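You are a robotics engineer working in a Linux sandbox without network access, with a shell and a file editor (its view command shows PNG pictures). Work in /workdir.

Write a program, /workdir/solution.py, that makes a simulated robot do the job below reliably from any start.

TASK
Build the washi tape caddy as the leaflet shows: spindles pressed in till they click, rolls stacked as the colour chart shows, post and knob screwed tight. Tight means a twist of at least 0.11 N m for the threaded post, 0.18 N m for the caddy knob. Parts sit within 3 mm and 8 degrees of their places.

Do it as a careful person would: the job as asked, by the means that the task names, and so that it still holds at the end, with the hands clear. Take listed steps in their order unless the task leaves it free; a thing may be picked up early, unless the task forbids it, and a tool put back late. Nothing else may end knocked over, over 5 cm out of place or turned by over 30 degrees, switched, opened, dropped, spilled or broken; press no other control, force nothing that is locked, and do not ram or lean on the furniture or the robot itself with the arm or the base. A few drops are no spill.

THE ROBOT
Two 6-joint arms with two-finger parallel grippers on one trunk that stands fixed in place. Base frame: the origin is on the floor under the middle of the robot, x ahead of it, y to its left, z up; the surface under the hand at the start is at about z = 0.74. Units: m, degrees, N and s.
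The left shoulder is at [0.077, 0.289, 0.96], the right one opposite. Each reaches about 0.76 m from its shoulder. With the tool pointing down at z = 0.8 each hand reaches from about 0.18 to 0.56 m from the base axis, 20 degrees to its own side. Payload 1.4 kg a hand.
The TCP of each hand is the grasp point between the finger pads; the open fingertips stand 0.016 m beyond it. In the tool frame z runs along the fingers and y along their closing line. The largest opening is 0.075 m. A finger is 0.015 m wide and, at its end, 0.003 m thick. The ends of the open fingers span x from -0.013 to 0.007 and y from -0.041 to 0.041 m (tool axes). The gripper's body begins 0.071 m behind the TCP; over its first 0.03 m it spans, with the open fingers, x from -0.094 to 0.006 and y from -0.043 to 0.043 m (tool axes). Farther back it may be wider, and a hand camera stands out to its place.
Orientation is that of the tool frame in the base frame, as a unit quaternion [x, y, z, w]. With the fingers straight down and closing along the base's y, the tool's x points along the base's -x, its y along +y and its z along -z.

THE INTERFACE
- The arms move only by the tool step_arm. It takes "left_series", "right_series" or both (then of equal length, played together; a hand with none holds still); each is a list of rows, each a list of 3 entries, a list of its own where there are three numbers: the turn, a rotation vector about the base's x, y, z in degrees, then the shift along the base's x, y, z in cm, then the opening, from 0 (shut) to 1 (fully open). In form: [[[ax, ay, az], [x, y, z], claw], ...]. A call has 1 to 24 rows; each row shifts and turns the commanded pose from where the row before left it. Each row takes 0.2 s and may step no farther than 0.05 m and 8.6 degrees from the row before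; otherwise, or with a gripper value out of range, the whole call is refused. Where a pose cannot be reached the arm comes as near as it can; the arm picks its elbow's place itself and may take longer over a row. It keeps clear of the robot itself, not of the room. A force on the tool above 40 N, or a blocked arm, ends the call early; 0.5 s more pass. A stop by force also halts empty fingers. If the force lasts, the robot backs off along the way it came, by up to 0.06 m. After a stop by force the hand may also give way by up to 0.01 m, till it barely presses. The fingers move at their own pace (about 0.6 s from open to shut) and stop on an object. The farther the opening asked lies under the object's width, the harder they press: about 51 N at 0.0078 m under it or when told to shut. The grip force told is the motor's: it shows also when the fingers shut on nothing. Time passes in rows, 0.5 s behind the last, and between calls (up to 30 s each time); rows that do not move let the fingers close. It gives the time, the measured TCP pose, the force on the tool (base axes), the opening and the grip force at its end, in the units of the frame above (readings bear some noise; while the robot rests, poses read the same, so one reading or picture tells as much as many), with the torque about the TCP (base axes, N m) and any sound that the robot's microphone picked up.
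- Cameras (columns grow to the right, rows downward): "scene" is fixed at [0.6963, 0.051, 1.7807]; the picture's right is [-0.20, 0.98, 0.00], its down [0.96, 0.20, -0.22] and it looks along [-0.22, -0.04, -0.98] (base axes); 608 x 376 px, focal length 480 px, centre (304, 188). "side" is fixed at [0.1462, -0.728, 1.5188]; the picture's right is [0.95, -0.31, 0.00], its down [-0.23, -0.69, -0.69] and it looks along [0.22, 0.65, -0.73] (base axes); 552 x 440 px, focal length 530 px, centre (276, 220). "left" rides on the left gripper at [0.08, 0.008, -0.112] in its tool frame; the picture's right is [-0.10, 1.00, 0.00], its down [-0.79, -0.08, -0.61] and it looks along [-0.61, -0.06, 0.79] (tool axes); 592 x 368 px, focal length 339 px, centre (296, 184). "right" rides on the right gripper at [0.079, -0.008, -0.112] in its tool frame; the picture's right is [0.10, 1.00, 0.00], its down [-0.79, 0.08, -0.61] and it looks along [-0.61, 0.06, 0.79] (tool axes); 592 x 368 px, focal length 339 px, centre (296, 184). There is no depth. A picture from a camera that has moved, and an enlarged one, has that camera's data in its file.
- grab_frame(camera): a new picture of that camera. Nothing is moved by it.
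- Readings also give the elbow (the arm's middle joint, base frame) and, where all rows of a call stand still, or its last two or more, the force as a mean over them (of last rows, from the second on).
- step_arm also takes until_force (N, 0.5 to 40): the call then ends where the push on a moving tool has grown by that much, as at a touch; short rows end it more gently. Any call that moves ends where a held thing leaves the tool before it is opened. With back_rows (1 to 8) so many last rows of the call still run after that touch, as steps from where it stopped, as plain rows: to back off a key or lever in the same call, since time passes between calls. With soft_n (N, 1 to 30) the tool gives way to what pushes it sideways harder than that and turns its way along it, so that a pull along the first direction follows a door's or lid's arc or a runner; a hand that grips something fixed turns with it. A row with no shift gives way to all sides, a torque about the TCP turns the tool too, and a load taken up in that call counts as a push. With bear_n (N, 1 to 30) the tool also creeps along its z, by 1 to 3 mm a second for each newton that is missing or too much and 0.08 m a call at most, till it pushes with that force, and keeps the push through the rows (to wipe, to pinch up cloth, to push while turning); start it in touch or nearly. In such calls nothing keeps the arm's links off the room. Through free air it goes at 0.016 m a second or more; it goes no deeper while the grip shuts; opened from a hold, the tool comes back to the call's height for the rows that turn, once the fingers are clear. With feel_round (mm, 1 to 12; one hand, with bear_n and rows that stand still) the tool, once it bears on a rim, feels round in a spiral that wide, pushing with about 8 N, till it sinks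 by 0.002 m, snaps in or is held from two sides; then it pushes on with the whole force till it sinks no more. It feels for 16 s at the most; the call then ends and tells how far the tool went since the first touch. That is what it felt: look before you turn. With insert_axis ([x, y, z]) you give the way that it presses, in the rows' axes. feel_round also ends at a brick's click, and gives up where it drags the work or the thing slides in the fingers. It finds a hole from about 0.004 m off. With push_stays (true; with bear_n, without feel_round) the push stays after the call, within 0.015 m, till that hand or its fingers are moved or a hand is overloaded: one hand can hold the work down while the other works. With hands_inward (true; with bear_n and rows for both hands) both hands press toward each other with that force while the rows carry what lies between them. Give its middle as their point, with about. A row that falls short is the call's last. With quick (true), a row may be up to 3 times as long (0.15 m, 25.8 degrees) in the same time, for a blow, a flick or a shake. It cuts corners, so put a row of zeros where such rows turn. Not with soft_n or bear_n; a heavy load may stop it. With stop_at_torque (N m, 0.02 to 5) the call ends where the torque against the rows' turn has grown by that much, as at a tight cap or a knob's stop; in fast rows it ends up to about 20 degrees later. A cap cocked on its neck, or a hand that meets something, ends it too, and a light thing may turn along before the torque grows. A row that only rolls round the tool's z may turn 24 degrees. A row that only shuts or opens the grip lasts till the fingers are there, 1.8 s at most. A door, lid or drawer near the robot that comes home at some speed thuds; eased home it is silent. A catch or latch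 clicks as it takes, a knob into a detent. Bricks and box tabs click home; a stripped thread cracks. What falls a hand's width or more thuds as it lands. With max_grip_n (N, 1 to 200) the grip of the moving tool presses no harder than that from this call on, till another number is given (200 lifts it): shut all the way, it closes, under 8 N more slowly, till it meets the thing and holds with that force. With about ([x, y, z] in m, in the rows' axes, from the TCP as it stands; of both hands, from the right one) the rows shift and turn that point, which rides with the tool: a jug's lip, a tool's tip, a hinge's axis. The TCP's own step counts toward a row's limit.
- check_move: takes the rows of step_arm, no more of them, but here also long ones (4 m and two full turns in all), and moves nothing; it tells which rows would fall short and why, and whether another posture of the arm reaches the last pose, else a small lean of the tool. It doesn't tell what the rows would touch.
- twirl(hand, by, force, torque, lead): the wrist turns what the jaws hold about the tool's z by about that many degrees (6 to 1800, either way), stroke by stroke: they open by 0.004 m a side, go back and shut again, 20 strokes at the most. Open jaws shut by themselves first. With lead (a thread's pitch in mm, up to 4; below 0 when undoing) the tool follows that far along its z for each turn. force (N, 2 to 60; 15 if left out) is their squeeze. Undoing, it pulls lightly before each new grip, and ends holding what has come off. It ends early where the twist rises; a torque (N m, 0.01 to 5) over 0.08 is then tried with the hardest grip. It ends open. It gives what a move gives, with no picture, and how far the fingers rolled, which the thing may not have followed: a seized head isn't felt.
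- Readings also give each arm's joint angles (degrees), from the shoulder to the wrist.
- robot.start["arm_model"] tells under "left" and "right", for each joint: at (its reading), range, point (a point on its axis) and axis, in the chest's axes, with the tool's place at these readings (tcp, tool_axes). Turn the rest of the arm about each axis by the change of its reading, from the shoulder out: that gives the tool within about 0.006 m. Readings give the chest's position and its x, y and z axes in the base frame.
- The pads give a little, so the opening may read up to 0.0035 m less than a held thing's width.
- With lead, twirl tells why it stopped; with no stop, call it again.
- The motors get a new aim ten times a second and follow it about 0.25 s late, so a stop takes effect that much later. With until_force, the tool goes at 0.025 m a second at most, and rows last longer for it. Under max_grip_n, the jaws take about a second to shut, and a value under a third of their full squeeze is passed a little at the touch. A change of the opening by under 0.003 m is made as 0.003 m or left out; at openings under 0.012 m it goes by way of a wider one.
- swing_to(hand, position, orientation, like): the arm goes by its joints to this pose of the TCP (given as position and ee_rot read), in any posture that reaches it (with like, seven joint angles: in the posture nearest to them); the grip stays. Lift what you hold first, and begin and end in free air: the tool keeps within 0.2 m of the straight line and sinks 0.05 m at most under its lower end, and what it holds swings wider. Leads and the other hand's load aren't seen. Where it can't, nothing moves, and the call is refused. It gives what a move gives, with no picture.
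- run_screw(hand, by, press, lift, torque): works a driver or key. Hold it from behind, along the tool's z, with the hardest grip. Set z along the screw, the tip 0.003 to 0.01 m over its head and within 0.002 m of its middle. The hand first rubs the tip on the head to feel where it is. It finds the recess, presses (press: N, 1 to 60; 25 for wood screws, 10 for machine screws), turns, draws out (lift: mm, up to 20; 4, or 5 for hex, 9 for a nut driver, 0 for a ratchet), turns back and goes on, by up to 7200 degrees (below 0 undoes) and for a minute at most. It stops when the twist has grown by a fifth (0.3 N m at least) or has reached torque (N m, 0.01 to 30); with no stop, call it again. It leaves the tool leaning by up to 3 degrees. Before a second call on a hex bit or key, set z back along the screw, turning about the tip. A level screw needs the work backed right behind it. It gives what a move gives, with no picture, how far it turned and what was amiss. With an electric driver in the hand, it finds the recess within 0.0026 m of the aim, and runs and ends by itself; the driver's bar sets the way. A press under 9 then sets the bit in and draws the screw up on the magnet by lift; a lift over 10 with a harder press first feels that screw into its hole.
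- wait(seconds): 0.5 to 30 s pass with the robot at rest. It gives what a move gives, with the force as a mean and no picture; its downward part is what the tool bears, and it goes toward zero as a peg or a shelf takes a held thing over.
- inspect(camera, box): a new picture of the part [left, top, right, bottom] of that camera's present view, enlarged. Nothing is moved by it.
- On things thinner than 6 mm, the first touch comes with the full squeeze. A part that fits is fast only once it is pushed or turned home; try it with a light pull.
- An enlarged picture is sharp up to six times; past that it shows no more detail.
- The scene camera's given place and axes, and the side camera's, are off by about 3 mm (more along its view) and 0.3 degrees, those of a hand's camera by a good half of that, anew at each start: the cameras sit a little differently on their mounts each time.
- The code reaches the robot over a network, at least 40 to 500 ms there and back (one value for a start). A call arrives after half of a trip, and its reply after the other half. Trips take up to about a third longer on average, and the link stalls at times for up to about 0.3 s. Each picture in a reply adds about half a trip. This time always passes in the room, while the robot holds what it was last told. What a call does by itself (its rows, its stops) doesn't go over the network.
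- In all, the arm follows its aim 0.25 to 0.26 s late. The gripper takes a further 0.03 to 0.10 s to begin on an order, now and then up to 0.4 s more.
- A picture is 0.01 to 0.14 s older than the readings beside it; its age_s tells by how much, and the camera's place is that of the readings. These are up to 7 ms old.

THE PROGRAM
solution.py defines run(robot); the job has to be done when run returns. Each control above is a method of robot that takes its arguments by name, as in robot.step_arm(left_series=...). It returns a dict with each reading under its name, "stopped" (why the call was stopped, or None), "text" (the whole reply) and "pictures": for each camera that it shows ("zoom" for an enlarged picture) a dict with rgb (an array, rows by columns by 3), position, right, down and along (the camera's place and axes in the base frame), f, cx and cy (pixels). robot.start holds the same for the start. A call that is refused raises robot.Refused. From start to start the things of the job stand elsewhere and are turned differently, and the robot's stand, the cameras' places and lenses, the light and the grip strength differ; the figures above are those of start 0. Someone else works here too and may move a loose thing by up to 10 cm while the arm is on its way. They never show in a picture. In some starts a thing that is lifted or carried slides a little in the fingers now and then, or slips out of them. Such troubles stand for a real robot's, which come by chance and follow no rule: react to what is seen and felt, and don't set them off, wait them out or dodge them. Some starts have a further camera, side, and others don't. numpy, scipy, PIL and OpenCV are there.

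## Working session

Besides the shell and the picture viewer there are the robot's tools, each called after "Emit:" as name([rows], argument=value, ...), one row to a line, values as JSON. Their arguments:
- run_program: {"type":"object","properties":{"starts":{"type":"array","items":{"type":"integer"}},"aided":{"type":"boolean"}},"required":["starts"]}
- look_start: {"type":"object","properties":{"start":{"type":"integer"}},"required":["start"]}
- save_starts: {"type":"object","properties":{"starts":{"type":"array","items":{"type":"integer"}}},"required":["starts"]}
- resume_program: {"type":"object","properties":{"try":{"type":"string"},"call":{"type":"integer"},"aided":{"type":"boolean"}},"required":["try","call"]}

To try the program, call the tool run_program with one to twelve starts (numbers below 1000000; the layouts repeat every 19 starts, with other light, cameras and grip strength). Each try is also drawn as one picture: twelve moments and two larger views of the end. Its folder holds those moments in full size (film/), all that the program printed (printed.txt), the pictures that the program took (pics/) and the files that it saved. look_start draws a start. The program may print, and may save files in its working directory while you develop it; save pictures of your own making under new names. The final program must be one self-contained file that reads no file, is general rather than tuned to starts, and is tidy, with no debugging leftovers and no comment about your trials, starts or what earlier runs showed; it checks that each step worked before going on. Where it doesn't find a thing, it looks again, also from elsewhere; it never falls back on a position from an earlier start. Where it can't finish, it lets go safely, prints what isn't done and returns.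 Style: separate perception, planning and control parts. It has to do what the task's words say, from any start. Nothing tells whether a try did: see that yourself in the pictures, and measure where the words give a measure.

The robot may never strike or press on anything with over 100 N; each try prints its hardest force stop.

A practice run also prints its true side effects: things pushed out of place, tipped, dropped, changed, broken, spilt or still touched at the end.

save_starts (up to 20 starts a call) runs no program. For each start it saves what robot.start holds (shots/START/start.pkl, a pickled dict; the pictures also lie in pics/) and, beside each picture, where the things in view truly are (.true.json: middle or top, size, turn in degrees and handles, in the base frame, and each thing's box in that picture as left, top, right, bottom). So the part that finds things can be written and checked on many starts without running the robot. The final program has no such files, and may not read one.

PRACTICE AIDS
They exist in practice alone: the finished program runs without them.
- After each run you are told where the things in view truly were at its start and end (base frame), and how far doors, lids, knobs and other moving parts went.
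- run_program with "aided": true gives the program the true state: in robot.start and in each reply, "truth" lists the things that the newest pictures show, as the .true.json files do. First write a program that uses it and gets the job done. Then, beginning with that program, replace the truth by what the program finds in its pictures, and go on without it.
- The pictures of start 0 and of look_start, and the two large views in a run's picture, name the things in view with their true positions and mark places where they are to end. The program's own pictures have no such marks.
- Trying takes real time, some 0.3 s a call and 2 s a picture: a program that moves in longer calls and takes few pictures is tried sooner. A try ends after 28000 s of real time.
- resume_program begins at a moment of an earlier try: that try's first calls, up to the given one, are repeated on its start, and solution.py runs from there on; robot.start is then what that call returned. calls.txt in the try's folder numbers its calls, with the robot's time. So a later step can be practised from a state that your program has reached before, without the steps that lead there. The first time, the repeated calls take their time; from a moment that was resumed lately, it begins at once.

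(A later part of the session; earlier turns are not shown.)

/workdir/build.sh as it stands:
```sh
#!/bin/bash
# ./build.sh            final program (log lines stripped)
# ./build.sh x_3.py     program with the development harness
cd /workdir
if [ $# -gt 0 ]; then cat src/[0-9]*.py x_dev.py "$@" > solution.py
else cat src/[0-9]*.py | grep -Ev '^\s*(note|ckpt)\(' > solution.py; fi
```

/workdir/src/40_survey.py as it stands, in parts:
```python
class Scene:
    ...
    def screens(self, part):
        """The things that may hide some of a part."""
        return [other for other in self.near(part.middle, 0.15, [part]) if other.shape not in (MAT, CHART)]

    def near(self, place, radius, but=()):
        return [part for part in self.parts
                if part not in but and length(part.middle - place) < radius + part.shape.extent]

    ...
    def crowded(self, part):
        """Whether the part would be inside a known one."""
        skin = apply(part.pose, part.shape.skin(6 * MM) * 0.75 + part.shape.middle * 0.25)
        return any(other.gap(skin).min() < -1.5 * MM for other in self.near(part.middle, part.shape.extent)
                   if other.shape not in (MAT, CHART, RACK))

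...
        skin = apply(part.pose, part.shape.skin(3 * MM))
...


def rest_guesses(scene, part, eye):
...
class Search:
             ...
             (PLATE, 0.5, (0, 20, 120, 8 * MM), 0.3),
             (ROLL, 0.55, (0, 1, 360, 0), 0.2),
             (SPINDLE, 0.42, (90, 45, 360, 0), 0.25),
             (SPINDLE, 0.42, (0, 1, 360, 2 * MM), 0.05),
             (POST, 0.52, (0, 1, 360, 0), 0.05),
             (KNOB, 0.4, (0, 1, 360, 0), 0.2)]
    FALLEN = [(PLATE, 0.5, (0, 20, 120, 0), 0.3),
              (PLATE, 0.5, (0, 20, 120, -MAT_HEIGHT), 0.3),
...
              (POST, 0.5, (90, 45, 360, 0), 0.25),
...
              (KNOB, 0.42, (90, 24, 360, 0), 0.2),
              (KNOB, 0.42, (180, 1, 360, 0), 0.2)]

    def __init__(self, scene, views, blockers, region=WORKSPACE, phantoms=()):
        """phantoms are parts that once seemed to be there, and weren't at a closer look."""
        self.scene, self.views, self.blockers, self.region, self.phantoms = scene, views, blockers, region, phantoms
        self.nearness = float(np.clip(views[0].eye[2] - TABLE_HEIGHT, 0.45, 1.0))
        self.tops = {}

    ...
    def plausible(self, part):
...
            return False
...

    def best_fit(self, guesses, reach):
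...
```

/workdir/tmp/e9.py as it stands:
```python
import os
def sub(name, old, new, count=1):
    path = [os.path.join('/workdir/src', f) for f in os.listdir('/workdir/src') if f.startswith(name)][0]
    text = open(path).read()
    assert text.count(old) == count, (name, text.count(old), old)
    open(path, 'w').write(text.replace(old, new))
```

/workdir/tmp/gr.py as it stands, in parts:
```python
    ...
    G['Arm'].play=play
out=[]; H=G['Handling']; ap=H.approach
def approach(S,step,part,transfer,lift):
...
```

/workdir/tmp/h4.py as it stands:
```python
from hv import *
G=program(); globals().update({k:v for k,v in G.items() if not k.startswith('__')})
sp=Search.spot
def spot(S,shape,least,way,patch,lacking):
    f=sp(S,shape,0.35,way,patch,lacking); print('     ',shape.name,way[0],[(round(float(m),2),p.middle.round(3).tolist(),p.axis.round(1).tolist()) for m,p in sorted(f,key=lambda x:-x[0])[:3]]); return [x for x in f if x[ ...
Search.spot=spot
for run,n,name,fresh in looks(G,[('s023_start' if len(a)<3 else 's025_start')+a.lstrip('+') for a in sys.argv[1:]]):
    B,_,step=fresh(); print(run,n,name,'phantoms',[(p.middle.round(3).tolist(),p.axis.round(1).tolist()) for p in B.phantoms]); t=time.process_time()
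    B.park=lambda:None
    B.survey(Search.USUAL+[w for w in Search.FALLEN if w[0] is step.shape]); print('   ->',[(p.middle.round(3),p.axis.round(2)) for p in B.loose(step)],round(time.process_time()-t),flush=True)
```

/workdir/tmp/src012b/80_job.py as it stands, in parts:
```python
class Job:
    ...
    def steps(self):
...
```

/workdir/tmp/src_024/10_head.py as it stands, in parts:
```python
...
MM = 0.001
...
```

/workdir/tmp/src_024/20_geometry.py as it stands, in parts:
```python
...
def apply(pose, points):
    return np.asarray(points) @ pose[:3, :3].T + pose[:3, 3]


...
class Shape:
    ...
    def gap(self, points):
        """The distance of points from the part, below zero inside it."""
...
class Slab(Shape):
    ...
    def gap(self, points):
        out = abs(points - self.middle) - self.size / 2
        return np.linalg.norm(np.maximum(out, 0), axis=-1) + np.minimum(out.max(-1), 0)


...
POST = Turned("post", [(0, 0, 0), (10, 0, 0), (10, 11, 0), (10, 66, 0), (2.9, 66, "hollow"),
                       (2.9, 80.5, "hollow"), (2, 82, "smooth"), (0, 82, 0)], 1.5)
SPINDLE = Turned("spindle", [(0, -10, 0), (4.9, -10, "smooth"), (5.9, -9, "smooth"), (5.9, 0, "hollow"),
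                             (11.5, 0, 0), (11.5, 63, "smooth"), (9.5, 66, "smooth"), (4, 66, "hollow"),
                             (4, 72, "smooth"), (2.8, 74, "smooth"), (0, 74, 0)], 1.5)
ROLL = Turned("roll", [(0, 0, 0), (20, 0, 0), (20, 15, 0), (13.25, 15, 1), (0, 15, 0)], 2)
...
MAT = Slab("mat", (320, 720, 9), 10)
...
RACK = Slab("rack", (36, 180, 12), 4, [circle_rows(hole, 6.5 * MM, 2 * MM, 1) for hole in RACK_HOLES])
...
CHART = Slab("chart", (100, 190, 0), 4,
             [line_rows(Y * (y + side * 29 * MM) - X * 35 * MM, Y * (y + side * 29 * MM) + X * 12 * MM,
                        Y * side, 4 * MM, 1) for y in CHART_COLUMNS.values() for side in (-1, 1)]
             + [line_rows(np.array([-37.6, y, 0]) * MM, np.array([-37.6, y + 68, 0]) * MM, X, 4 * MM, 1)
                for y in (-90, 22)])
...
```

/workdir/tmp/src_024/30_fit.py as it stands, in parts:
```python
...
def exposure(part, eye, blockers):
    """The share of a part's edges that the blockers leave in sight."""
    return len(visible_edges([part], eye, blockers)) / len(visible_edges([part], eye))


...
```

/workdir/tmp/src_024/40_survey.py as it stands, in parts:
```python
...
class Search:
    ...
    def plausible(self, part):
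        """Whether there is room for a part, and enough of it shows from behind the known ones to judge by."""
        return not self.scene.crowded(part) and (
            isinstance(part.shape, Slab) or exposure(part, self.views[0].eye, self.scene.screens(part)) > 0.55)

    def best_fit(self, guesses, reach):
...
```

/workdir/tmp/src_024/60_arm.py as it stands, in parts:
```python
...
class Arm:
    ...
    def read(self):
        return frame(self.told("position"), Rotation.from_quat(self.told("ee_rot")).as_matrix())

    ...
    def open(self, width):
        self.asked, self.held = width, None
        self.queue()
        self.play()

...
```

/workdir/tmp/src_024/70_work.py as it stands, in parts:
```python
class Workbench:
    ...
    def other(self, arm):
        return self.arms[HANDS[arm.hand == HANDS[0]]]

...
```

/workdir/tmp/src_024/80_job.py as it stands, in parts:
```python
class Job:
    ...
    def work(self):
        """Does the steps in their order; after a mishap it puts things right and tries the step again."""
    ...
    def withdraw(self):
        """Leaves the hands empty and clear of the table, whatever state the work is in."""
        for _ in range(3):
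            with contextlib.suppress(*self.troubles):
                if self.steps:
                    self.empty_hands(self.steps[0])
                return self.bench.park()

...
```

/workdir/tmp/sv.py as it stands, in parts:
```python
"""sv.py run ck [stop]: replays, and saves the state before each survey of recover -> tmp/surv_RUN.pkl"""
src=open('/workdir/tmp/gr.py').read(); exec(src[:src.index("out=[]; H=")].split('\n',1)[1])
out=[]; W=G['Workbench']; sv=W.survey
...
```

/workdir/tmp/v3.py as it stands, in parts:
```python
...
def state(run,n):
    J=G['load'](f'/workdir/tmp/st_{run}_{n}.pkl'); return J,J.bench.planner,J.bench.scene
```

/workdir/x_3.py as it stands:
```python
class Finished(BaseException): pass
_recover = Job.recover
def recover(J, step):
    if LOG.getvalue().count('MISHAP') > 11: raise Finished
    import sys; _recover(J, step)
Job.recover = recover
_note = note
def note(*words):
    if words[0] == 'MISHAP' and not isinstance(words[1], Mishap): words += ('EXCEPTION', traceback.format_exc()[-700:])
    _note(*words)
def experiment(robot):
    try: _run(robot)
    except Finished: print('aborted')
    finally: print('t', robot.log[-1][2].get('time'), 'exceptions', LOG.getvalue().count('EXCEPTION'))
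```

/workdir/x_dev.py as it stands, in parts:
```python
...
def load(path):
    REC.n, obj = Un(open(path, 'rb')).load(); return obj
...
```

```bash
cd /workdir/tmp; cat > e29.py <<'E'
from e9 import sub
sub('40','''                   if other.shape not in (MAT, CHART, RACK))

''','''                   if other.shape not in (MAT, CHART, RACK))

    def propped(self, part):
        """Whether a known thing is there to hold up the high side of a tipped part."""
        skin = apply(part.pose, part.shape.skin(3 * MM))
        high = skin[skin[:, 2] > skin[:, 2].min() + 7 * MM]
        return any(other.gap(high).min() < 6 * MM for other in self.near(part.middle, part.shape.extent))

''')
sub('40','''              (ROLL, 0.58, (90, 18, 180, 0), 0.2),
              (POST, 0.5, (90, 45, 360, 0), 0.25),
''','''              (ROLL, 0.58, (90, 18, 180, 0), 0.2),
              (ROLL, 0.58, (25, 12, 360, 0), 0.2),
              (ROLL, 0.58, (42, 16, 360, 0), 0.2),
              (SPINDLE, 0.45, (76, 45, 360, 0), 0.25),
              (SPINDLE, 0.45, (104, 45, 360, 0), 0.25),
              (POST, 0.5, (90, 45, 360, 0), 0.25),
              (POST, 0.5, (76, 45, 360, 0), 0.25),
              (POST, 0.5, (104, 45, 360, 0), 0.25),
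''')
sub('40','''        """Whether there is room for a part, and enough of it shows from behind the known ones to judge by."""
        return not self.scene.crowded(part) and (
            isinstance(part.shape, Slab) or exposure(part, self.views[0].eye, self.scene.screens(part)) > 0.55)
''','''        """Whether a part can rest so, and enough of it shows from behind the known ones to judge by."""
        if self.scene.crowded(part) or (part.tipped and not self.scene.propped(part)):
            return False
        return isinstance(part.shape, Slab) or exposure(part, self.views[0].eye, self.scene.screens(part)) > 0.55
''')
E
python e29.py; sed -i "s/\['s023_start'+a for a in sys.argv\[1:\]\]/[('s023_start' if len(a)<3 else 's025_start')+a.lstrip('+') for a in sys.argv[1:]]/" h4.py; python h4.py +65 +69 | cut -c1-260
```

```text
s025_start65 192 back spindle phantoms []
      spindle 90 []
      spindle 0 []
      spindle 76 [(0.69, [0.572, 0.09, 0.768], [0.4, -0.8, 0.4]), (0.41, [0.725, 0.018, 0.764], [-0.1, -1.0, 0.2]), (0.38, [0.725, -0.015, 0.764], [-0.1, -1.0, 0.3])]
      spindle 104 [(0.52, [0.574, 0.089, 0.767], [-0.5, 0.8, -0.2])]
   -> [(array([0.55, 0.22, 0.76]), array([ 0.23, -0.97,  0.01])), (array([0.57, 0.16, 0.76]), array([-0.91,  0.42, -0.  ])), (array([0.57, 0.09, 0.77]), array([ 0.4 , -0.83,  0.38]))] 28
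s025_start65 337 right spindle phantoms []
      spindle 90 []
      spindle 0 []
      spindle 76 [(0.66, [0.573, 0.091, 0.767], [0.4, -0.8, 0.4]), (0.38, [0.725, -0.017, 0.764], [-0.1, -1.0, 0.3])]
      spindle 104 [(0.47, [0.571, 0.094, 0.767], [0.5, -0.8, 0.1])]
   -> [(array([0.57, 0.09, 0.77]), array([ 0.41, -0.83,  0.37]))] 25
s025_start69 507 blue roll phantoms []
      roll 0 [(0.49, [0.577, -0.386, 0.756], [-0.0, 0.0, 1.0])]
      roll 90 [(0.56, [0.227, -0.115, 0.76], [1.0, -0.0, 0.0]), (0.53, [0.227, -0.135, 0.76], [1.0, 0.0, 0.0]), (0.45, [0.36, -0.083, 0.769], [1.0, 0.0, 0.0])]
      roll 25 [(0.81, [0.575, -0.386, 0.763], [0.4, -0.4, 0.8]), (0.49, [0.575, -0.386, 0.764], [0.1, 0.3, 0.9]), (0.44, [0.564, -0.199, 0.764], [-0.5, 0.4, 0.8])]
      roll 42 [(0.86, [0.574, -0.386, 0.767], [0.4, -0.4, 0.8]), (0.49, [0.579, -0.39, 0.767], [-0.6, 0.4, 0.7])]
   -> [(array([ 0.57, -0.39,  0.77]), array([ 0.38, -0.4 ,  0.83]))] 10
s025_start69 571 blue roll phantoms []
      roll 0 [(0.5, [0.577, -0.386, 0.756], [-0.0, 0.0, 1.0])]
      roll 90 [(0.56, [0.227, -0.173, 0.76], [1.0, -0.0, 0.0]), (0.56, [0.227, -0.115, 0.76], [1.0, -0.0, 0.0]), (0.53, [0.227, -0.132, 0.76], [1.0, 0.0, 0.0])]
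      roll 25 [(0.82, [0.575, -0.386, 0.763], [0.4, -0.4, 0.8]), (0.49, [0.575, -0.386, 0.764], [0.1, 0.3, 0.9]), (0.44, [0.565, -0.199, 0.764], [-0.5, 0.4, 0.8])]
      roll 42 [(0.86, [0.574, -0.386, 0.767], [0.4, -0.4, 0.8]), (0.49, [0.579, -0.39, 0.767], [-0.6, 0.3, 0.7])]
   -> [(array([ 0.57, -0.39,  0.77]), array([ 0.38, -0.4 ,  0.83]))] 10
s025_start69 633 blue roll phantoms []
      roll 0 [(0.49, [0.577, -0.386, 0.756], [-0.0, -0.0, 1.0])]
      roll 90 [(0.58, [0.227, -0.113, 0.76], [1.0, 0.0, 0.0]), (0.54, [0.227, -0.136, 0.76], [1.0, 0.0, 0.0]), (0.45, [0.36, -0.083, 0.769], [1.0, 0.0, 0.0])]
      roll 25 [(0.82, [0.575, -0.386, 0.763], [0.4, -0.4, 0.8]), (0.48, [0.574, -0.386, 0.764], [0.1, 0.3, 0.9]), (0.45, [0.565, -0.199, 0.764], [-0.5, 0.4, 0.8])]
      roll 42 [(0.86, [0.574, -0.386, 0.767], [0.4, -0.4, 0.8]), (0.5, [0.579, -0.39, 0.767], [-0.6, 0.3, 0.7])]
   -> [(array([ 0.57, -0.39,  0.77]), array([ 0.39, -0.4 ,  0.83]))] 10
```

```bash
cd /workdir; cat x_7.py; cat x_dev.py; grep -n "STEP" runs/025_start65/notes.txt | head -8; grep -n "STEP blue\|DROP blue\|MISHAP the blue" runs/025_start69/notes.txt | head -5; sed -n 325,335p runs/025_start65/calls.txt | cut -c1-120
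```

```text
def experiment(robot):
    J = load('/workdir/runs/021_start66/ck_18.pkl'); B = J.bench; H = J.hands; P = B.planner
    def truth(r):
        for t in r.get('truth', []):
            if any(w in t['name'] for w in ('spindle', 'plate', 'knob', 'post')): print('   ', t)
    truth(robot.start)
    for cam in ('left', 'right', 'scene'):
        r = robot.grab_frame(camera=cam); print(cam); truth(r)
    step = leaflet_steps({k: [] for k in SOCKETS})[-1]
    step.part = B.assembly[-1]
    def tell(tag, arm, home):
        print(tag, dif(arm.pose, home), arm.told('wrist_force'), round(arm.opening, 4), B.link.reply.get('heard'))
    arm = H.regrasp(step); home = arm.pose; tell('held', arm, home)
    for push in (5, 10, 15, 20, 0):
        arm.lead(arm.path(home), 0.012, push); arm.queue(); arm.queue(); arm.queue(); arm.play(); tell(f'push {push}', arm, home)
    H.let_go(arm, P.way_out(arm.hand, home, 35 * MM), 6 * MM)
    for cam in ('left', 'right', 'scene'):
        r = robot.grab_frame(camera=cam); print(cam); truth(r)
# ---------------- dev harness
import pickle, io, traceback, time, os, sys
np.set_printoptions(precision=2, suppress=True, linewidth=200)
SHAPES = {s.name: s for s in (MAT, CHART, BASE, RACK, PLATE, ROLL, POST, SPINDLE, KNOB, BENCH, LEAFLET)}
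class Rec:
    def __init__(s, robot, first=0):
        s.robot, s.start, s.Refused, s.log, s.n = robot, robot.start, robot.Refused, [('start', {}, s.pack(robot.start))], first
    def pack(s, r):
        r = dict(r); r['pictures'] = {k: dict(p, rgb=cv2.imencode('.png', np.ascontiguousarray(p['rgb']), [cv2.IMWRITE_PNG_COMPRESSION, 1])[1]) for k, p in (r.get('pictures') or {}).items()}; return r
    def __getattr__(s, name):
        def f(**a):
            s.n += 1; r = getattr(s.robot, name)(**a); s.log.append((name, a, s.pack(r)))
            extra = [l for l in r['text'].split('\n') if not l.startswith(('time', 'left_', 'right_', 'chest', 'left joints', 'right joints'))]
            if name not in ('grab_frame', 'inspect') and (extra or r['stopped']): LOG.write(f'   [{s.n}] {r["stopped"]} {extra}\n')
            return r
        return f
LOG = io.StringIO(); REC = None
def fmt(w):
    if isinstance(w, Fit): return f'sup={w.support:.2f}/{w.seen} d={dif(w.motion @ frame(apply(inverse(w.motion), w.pivot)), frame(apply(inverse(w.motion), w.pivot)))} sd={np.sqrt(np.diag(w.covariance)) / UN}'
    if isinstance(w, float): return f'{w:.4g}'
    return str(w)
UN = np.r_[[DEG] * 3, [MM] * 3]
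def dif(a, b): return difference(a, b) / UN
def note(*words): LOG.write(f'[{REC.n if REC else 0}] ' + ' '.join(map(fmt, words)) + '\n')
class Pk(pickle.Pickler):
    def persistent_id(s, o):
        if isinstance(o, Rec): return 'robot'
        if isinstance(o, Shape) and SHAPES.get(o.name) is o: return o.name
    def reducer_override(s, o):
        if isinstance(o, type) and globals().get(o.__name__) is o and o.__module__ == Pk.__module__: return eval, (f'__import__("builtins").DEVG["{o.__name__}"]',)
        return NotImplemented
class Un(pickle.Unpickler):
    def persistent_load(s, i): return REC if i == 'robot' else SHAPES[i]
import builtins; builtins.DEVG = globals()
def ckpt(obj, name):
    if getattr(REC.robot, 'replay', False) is not True:
        Pk(open(f'ck_{name}.pkl', 'wb')).dump((REC.n, obj))
    note('CKPT', name, 'cpu', time.process_time())
def load(path):
    REC.n, obj = Un(open(path, 'rb')).load(); return obj
_run = run
def run(robot):
    global REC
    REC = Rec(robot)
    try: experiment(REC)
    except Exception: print(traceback.format_exc()[-900:])
    finally:
        if getattr(robot, 'replay', False) is not True:
            pickle.dump(REC.log, open('record.pkl', 'wb')); open('notes.txt', 'w').write(LOG.getvalue())
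        print('calls', REC.n, 'cpu', round(time.process_time()))
6:[47] STEP post 109.5
13:[58] STEP post 131.4
84:[176] STEP back spindle 359.8
92:[185] STEP back spindle 377.9
132:[288] STEP left spindle 606
169:[331] STEP right spindle 667.9
171:[331] STEP right spindle 667.9
178:[393] STEP right spindle 830.7
358:[494] STEP blue roll 832
363:[501] DROP blue roll travel 3
364:[502] MISHAP the blue roll has slipped out
365:[502] STEP blue roll 850.6
371:[568] MISHAP the blue roll is not found
325 662.3 s step_arm
326 663.7 s step_arm
327 665.7 s step_arm
328 666.5 s step_arm
329 667.9 s step_arm
330 668.0 s inspect
331 668.3 s inspect
332 670.7 s step_arm
333 676.2 s step_arm
334 677.6 s step_arm
335 683.0 s step_arm
```

```bash
cd /workdir; cat tmp/st.py; cd tmp; sed -n '1,/^if .DROP/p' gr.py >/dev/null; cat > st2.py <<'E'
"""st2.py run ck n: state at call n of a drop run -> tmp/st_RUN_n.pkl"""
src=open('/workdir/tmp/gr.py').read(); n=int(__import__('sys').argv[3]); __import__('sys').argv[3]=str(n+1); exec(src[:src.index("out=[]; H=")].split('\n',1)[1])
rec=G['Job'].recover
def recover(J,step):
    if G['REC'].n==n: G['Pk'](open(f'/workdir/tmp/st_{run}_{n}.pkl','wb')).dump((n,J)); print('saved'); raise SystemExit
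    rec(J,step)
G['Job'].recover=recover
J.work()
E
python st2.py 025_start69 13 568; cd ..; cat > x_9.py <<'E'
def experiment(robot):
    J = load(PATH); J.steps[COUNT:] = []; J.steps[0].failures = []
    J.work(); J.withdraw()
E
echo "PATH, COUNT = '/workdir/runs/025_start65/ck_3.pkl', 2" > x_10.py; ./build.sh x_9.py x_10.py
```

```text
"""st.py run ck n...: replays from a checkpoint and saves the Job at the first choose()/recover() on or after each call n -> tmp/st_RUN_n.pkl"""
import sys; sys.path.insert(0,'/workdir'); sys.path.insert(0,'/workdir/tmp')
from dumpseek import *
run,ck,*ns=sys.argv[1:]; ns=[int(n) for n in ns]
folder='/workdir/runs/'+run; G=program_of(folder); R=Replay(folder); G['REC']=G['Rec'](R); J=G['load'](f'{folder}/ck_{ck}.pkl'); R.k=G['REC'].n
if 'DROP' in G:
    G['DROP']['plan']={}; drops=[int(l[1:l.index(']')]) for l in open(folder+'/notes.txt') if '] DROP ' in l]
    def play(arm,**o):
        if G['REC'].n in drops and arm.held:
            G['_play'](arm) if len(arm.rows)<=24 else (setattr(arm,'rows',arm.rows[:5]),G['_play'](arm)); arm.wanted=arm.aim=arm.joints; return 'the held thing left the tool'
        return G['_play'](arm,**o)
    G['Arm'].play=play
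def hook(cls,name):
    inner=getattr(G[cls],name)
    def f(*a,**k):
        if ns and G['REC'].n>=ns[0]:
            G['Pk'](open(f'/workdir/tmp/st_{run}_{ns[0]}.pkl','wb')).dump((G['REC'].n,J)); print('saved',ns.pop(0),'at',G['REC'].n,name)
            if not ns: raise End('done')
        return inner(*a,**k)
    setattr(G[cls],name,f)
hook('Handling','fetch'); hook('Job','recover')
try: J.work()
except End as e: print(e)
blue roll: the blue roll has slipped out
blue roll: the blue roll is not found
saved
```

Emit:
resume_program(try="025_start65", call=331)

```text
start 65: the program ran to its end; ended at 854 s after 95 calls; force stops 0; side effects: none; picture: runs/026_start65/film.png
truly, at the start (base frame, m): black washi roll middle [0.665, 0.294, 0.755], turned -124.0 degrees; brown washi roll middle [0.535, -0.198, 0.756], turned 149.0 degrees; grey washi roll middle [0.358, -0.277, 0.747], turned 175.0 degrees; white washi roll middle [0.484, -0.427, 0.756], turned -7.0 degrees; red washi roll middle [0.587, 0.064, 0.756], turned -165.0 degrees; orange washi roll middle [0.363, -0.035, 0.747], turned 7.0 degrees; yellow washi roll middle [0.488, 0.282, 0.756], turned -24.0 degrees; pink washi roll middle [0.362, -0.124, 0.747], turned 134.0 degrees; purple washi roll middle [0.467, -0.222, 0.756], turned -159.0 degrees; blue washi roll middle [0.386, -0.35, 0.753], turned -99.0 degrees; teal washi roll middle [0.507, 0.049, 0.756], turned 149.0 degrees; green washi roll middle [0.344, 0.042, 0.747], turned -49.0 degrees; three-armed plate middle [0.639, -0.32, 0.761], turned -90.0 degrees; threaded post middle [0.66, -0.205, 0.79], turned 90.0 degrees; spindle middle [0.547, 0.223, 0.76], turned -2.0 degrees; spindle middle [0.571, 0.16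, 0.76], turned -133.0 degrees
truly, at the end (base frame, m): black washi roll middle [0.637, -0.066, 0.774], turned 4.0 degrees; brown washi roll middle [0.535, -0.198, 0.756], turned 149.0 degrees; grey washi roll middle [0.358, -0.277, 0.747], turned 175.0 degrees; white washi roll middle [0.484, -0.427, 0.756], turned -7.0 degrees; red washi roll middle [0.588, 0.064, 0.756], turned -165.0 degrees; orange washi roll middle [0.363, -0.035, 0.747], turned 7.0 degrees; yellow washi roll middle [0.488, 0.282, 0.756], turned -24.0 degrees; pink washi roll middle [0.362, -0.124, 0.747], turned 134.0 degrees; purple washi roll middle [0.467, -0.222, 0.756], turned -159.0 degrees; blue washi roll middle [0.386, -0.35, 0.753], turned -98.0 degrees; teal washi roll middle [0.507, 0.049, 0.756], turned 149.0 degrees; green washi roll middle [0.344, 0.042, 0.747], turned -49.0 degrees; three-armed plate middle [0.639, -0.32, 0.761], turned -90.0 degrees; threaded post middle [0.591, -0.066, 0.808], turned 106.0 degrees; spindle middle [0.567, -0.027, 0.799], turned -84.0 degrees; spindle middle [0.636, -0.064, 0.799], turned -120.0 degrees
right spindle: the right spindle is not found
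calls 426 cpu 45
```

```bash
cd /workdir; grep -v "follow\|anchor" runs/026_start65/notes.txt | cut -c1-170 | tail -50; echo "PATH, COUNT = '/workdir/tmp/st_025_start69_568.pkl', 1" > x_10.py; ./build.sh x_9.py x_10.py
```

```text
[331] STEP right spindle 667.9
[331] MISHAP the right spindle is not found
[331] STEP right spindle 667.9
[349] doubted []
[354] pick spindle left 4.453 sup=0.84/123 d=[ 1.72 -5.07  2.11  1.   -2.88  3.87] sd=[1.66 3.97 1.77 0.34 0.77 0.39]
[354]   reversed 6.881 against 7.68
[356] shut 0.0216 49.9 [-0.47 -0.04 -0.26  0.32  0.52  0.23]
[357] set down spindle [0.45 0.   0.76] 0.8741 0 0
[365] pick spindle right 2.19 sup=0.82/162 d=[-0.07 -0.    0.69 -3.67  4.45  0.18] sd=[0.2  0.5  0.09 0.05 0.43 0.22]
[365]   reversed 6.822 against 8.517
[367] shut 0.0216 50.7 [ 0.09 -0.25 -0.32  0.23 -0.26 -0.11]
[369] place 1.363 lean 45
[373]   held sup=0.80/279 d=[ 0.04  0.09 -0.24  0.02 -0.14 -0.44] sd=[0.21 0.16 0.95 0.12 0.16 0.18] near 10.82 10.64 
[373]   reversed 7.168 against 10.82
[373] align [ -0.74  -0.32  -0.52   0.86   0.97 -15.76]
[376]   held sup=0.80/266 d=[-0.01 -0.18 -0.72  0.17  0.04 -0.17] sd=[0.21 0.16 0.91 0.13 0.16 0.18] near 10.63 10.25 
[379]   held sup=0.78/259 d=[ 0.01  0.06 -0.19 -0.07 -0.06  0.27] sd=[0.21 0.16 0.99 0.12 0.16 0.19] near 10.07 9.773 
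[379] peck 0 before [-0.45  0.16  0.24 -1.35  1.85  0.6 ] after [0.   0.   0.   0.45 0.02 0.14] aside [0. 0.] [-6.6, -2.8, 4.6]
[382]   held sup=0.79/240 d=[ 0.31 -0.32 -0.91  0.15  0.09 -0.37] sd=[0.2  0.17 0.84 0.13 0.16 0.19] near 9.939 9.742 
[382] circled [ 0.45 -0.01 -7.95] True [4.6, 0.5, 3.1]
[383] press 10 [-0.96  0.22 -0.21 -0.23 -0.52 -1.45] [-4.5, -0.5, 13.7] [-0.03, 0.02, -0.08]
   [384] None ['heard: snap']
[384] press 15 [-1.11  0.68 -0.46 -1.42 -1.44 -4.56] [-5.2, 1.0, 15.0] [0.35, -0.06, 0.08]
[385] eased [ 0.35  0.22 -0.15  0.07  0.3   1.25] [-3.0, -0.5, 0.0]
[389]   seated sup=0.83/265 d=[ 0.18  0.02 -0.04  0.15 -0.22 -3.93] sd=[0.18 0.14 0.25 0.11 0.14 0.19] [ 0.14 -0.12  1.07]
[389] CKPT 4 cpu 38.75
[389] STEP black roll 779.3
[393] pick black roll left 6.043 sup=0.83/151 d=[ 3.87 -0.74  0.    1.99  3.26  0.76] sd=[0.19 0.3  0.5  0.23 0.2  0.22]
[398] shut 0.0386 14 [ 0.23 -0.05 -0.02 -0.67  0.47 -0.94]
[399] set down black roll [0.42 0.02 0.75] 1.268 0 0
[407] pick black roll right 3.815 sup=0.96/151 d=[ 0.01  0.14 -0.   -0.24  3.18 -0.5 ] sd=[0.15 0.17 0.5  0.1  0.23 0.12]
[409] shut 0.0384 13.6 [-0.08 -0.06 -0.02  1.15 -0.04 -0.12]
[411] place 3.115 lean 45
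[414]   held sup=0.73/184 d=[-0.01  0.26 -0.11  2.67  0.27  0.37] sd=[0.25 0.24 0.5  0.23 0.18 0.13] wide 7.796 7.828 
[417]   held sup=0.71/162 d=[-0.09 -0.23 -0.18 -1.38 -0.14  0.56] sd=[0.29 0.28 0.98 0.29 0.21 0.14] near 7.145 7.07 
[417] peck 0 before [ -0.44  -1.04  -0.89   0.65   1.69 -24.24] after [ 0.    0.    0.    1.32 -2.1  -6.18] aside [0. 0.] [-1.0, -0.3, 0.4]
[418] slid [-0.06  0.06 -0.42  0.94 -0.52  1.34] [1.1, -0.6, 3.6]
[422]   seated sup=0.88/78 d=[ -0.07  -0.12  -0.14   1.21  -0.65 -33.04] sd=[0.39 0.29 1.44 0.3  0.22 0.21] [ 1.23 -0.66 -0.04]
[422] CKPT 5 cpu 44.75
```

Emit:
resume_program(try="025_start69", call=568)

```text
start 69: the program ran to its end; ended at 1006 s after 0 calls; force stops 0; side effects: none; picture: runs/027_start69/film.png
truly, at the start (base frame, m): black washi roll middle [0.596, 0.286, 0.756], turned -64.0 degrees; brown washi roll middle [0.297, -0.194, 0.747], turned 137.0 degrees; grey washi roll middle [0.325, -0.444, 0.747], turned 168.0 degrees; white washi roll middle [0.465, -0.35, 0.756], turned -129.0 degrees; red washi roll middle [0.497, 0.091, 0.756], turned -170.0 degrees; orange washi roll middle [0.353, 0.143, 0.756], turned -116.0 degrees; yellow washi roll middle [0.392, 0.22, 0.756], turned -26.0 degrees; pink washi roll middle [0.299, -0.087, 0.747], turned 109.0 degrees; purple washi roll middle [0.297, -0.315, 0.747], turned 151.0 degrees; blue washi roll middle [0.567, -0.429, 0.756], turned 29.0 degrees; teal washi roll middle [0.343, 0.059, 0.754], turned -22.0 degrees; green washi roll middle [0.562, 0.143, 0.756], turned 95.0 degrees; three-armed plate middle [0.589, -0.32, 0.761], turned -90.0 degrees; threaded post middle [0.61, -0.205, 0.79], turned 90.0 degrees; spindle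 middle [0.449, 0.27, 0.76], turned 33.0 degrees; spindle middle [0.529, 0.034, 0.76], turned -75.0 degrees
truly, at the end (base frame, m): black washi roll middle [0.583, -0.064, 0.774], turned -32.0 degrees; brown washi roll middle [0.583, -0.064, 0.789], turned 60.0 degrees; grey washi roll middle [0.583, -0.063, 0.804], turned -82.0 degrees; white washi roll middle [0.584, -0.066, 0.819], turned -76.0 degrees; orange washi roll middle [0.514, -0.03, 0.789], turned -172.0 degrees; yellow washi roll middle [0.514, -0.03, 0.804], turned 28.0 degrees; pink washi roll middle [0.514, -0.031, 0.819], turned 32.0 degrees; purple washi roll middle [0.519, -0.108, 0.774], turned 115.0 degrees; blue washi roll middle [0.575, -0.378, 0.766], turned 42.0 degrees; teal washi roll middle [0.343, 0.059, 0.754], turned -21.0 degrees; green washi roll middle [0.562, 0.143, 0.756], turned 95.0 degrees; three-armed plate middle [0.589, -0.32, 0.761], turned -90.0 degrees; threaded post middle [0.538, -0.068, 0.808], turned 114.0 degrees; spindle middle [0.513, -0.03, 0.799], turned 83.0 degrees; spindle middle [0.518, -0.108, 0.799], turned -130.0 degrees; spindle middle [0.583, -0.065, 0.799], turned 44.0 degrees
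Traceback (most recent call last):
  File "solution.py", line 2830, in run
    try: experiment(REC)
         ~~~~~~~~~~^^^^^
  File "solution.py", line 2837, in experiment
    J = load(PATH); J.steps[COUNT:] = []; J.steps[0].failures = []
  File "solution.py", line 2825, in load
    REC.n, obj = Un(open(path, 'rb')).load(); return obj
                 ~~~~~~~~~~~~~~~~~~~~~~~~~^^
ModuleNotFoundError: No module named 'replay'

calls 0 cpu 1
```

```bash
cd /workdir/tmp; sed -i "s/    if G\['REC'\].n==n: G/    if G['REC'].n==n: J.troubles=(); G/" st2.py; sed -i "s/; J.steps\[0\].failures = \[\]/; J.steps[0].failures = []; J.troubles = (Mishap, robot.Refused, ValueError, LookupError)/" ../x_9.py; python st2.py 025_start69 13 568; strings st_025_start69_568.pkl | grep -c replay; cd ..; ./build.sh x_9.py x_10.py
```

```text
blue roll: the blue roll has slipped out
blue roll: the blue roll is not found
saved
0bash: strings: command not found
```

Emit:
resume_program(try="025_start69", call=568)

```text
start 69: the program ran to its end; ended at 1076 s after 41 calls; force stops 0; side effects: none; picture: runs/028_start69/film.png
truly, at the start (base frame, m): black washi roll middle [0.596, 0.286, 0.756], turned -64.0 degrees; brown washi roll middle [0.297, -0.194, 0.747], turned 137.0 degrees; grey washi roll middle [0.325, -0.444, 0.747], turned 168.0 degrees; white washi roll middle [0.465, -0.35, 0.756], turned -129.0 degrees; red washi roll middle [0.497, 0.091, 0.756], turned -170.0 degrees; orange washi roll middle [0.353, 0.143, 0.756], turned -116.0 degrees; yellow washi roll middle [0.392, 0.22, 0.756], turned -26.0 degrees; pink washi roll middle [0.299, -0.087, 0.747], turned 109.0 degrees; purple washi roll middle [0.297, -0.315, 0.747], turned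 151.0 degrees; blue washi roll middle [0.567, -0.429, 0.756], turned 29.0 degrees; teal washi roll middle [0.343, 0.059, 0.754], turned -22.0 degrees; green washi roll middle [0.562, 0.143, 0.756], turned 95.0 degrees; three-armed plate middle [0.589, -0.32, 0.761], turned -90.0 degrees; threaded post middle [0.61, -0.205, 0.79], turned 90.0 degrees; spindle middle [0.449, 0.27, 0.76], turned 33.0 degrees; spindle middle [0.529, 0.034, 0.76], turned -75.0 degrees
truly, at the end (base frame, m): black washi roll middle [0.583, -0.064, 0.774], turned -32.0 degrees; brown washi roll middle [0.583, -0.064, 0.789], turned 60.0 degrees; grey washi roll middle [0.583, -0.063, 0.804], turned -82.0 degrees; white washi roll middle [0.584, -0.066, 0.819], turned -76.0 degrees; red washi roll middle [0.512, -0.032, 0.774], turned 103.0 degrees; orange washi roll middle [0.514, -0.03, 0.789], turned -172.0 degrees; yellow washi roll middle [0.514, -0.03, 0.804], turned 28.0 degrees; pink washi roll middle [0.514, -0.031, 0.819], turned 32.0 degrees; purple washi roll middle [0.519, -0.108, 0.774], turned 115.0 degrees; blue washi roll middle [0.518, -0.107, 0.789], turned -179.0 degrees; teal washi roll middle [0.343, 0.059, 0.754], turned -21.0 degrees; green washi roll middle [0.562, 0.143, 0.756], turned 95.0 degrees; three-armed plate middle [0.59, -0.32, 0.761], turned -90.0 degrees; threaded post middle [0.538, -0.068, 0.808], turned 114.0 degrees; spindle middle [0.513, -0.03, 0.799], turned 83.0 degrees; spindle middle [0.518, -0.108, 0.799], turned -130.0 degrees
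blue roll: the blue roll is not found
calls 609 cpu 17
```

```bash
cd /workdir; ./build.sh x_3.py; cp -r src tmp/src_029
```

```text
(no output)
```

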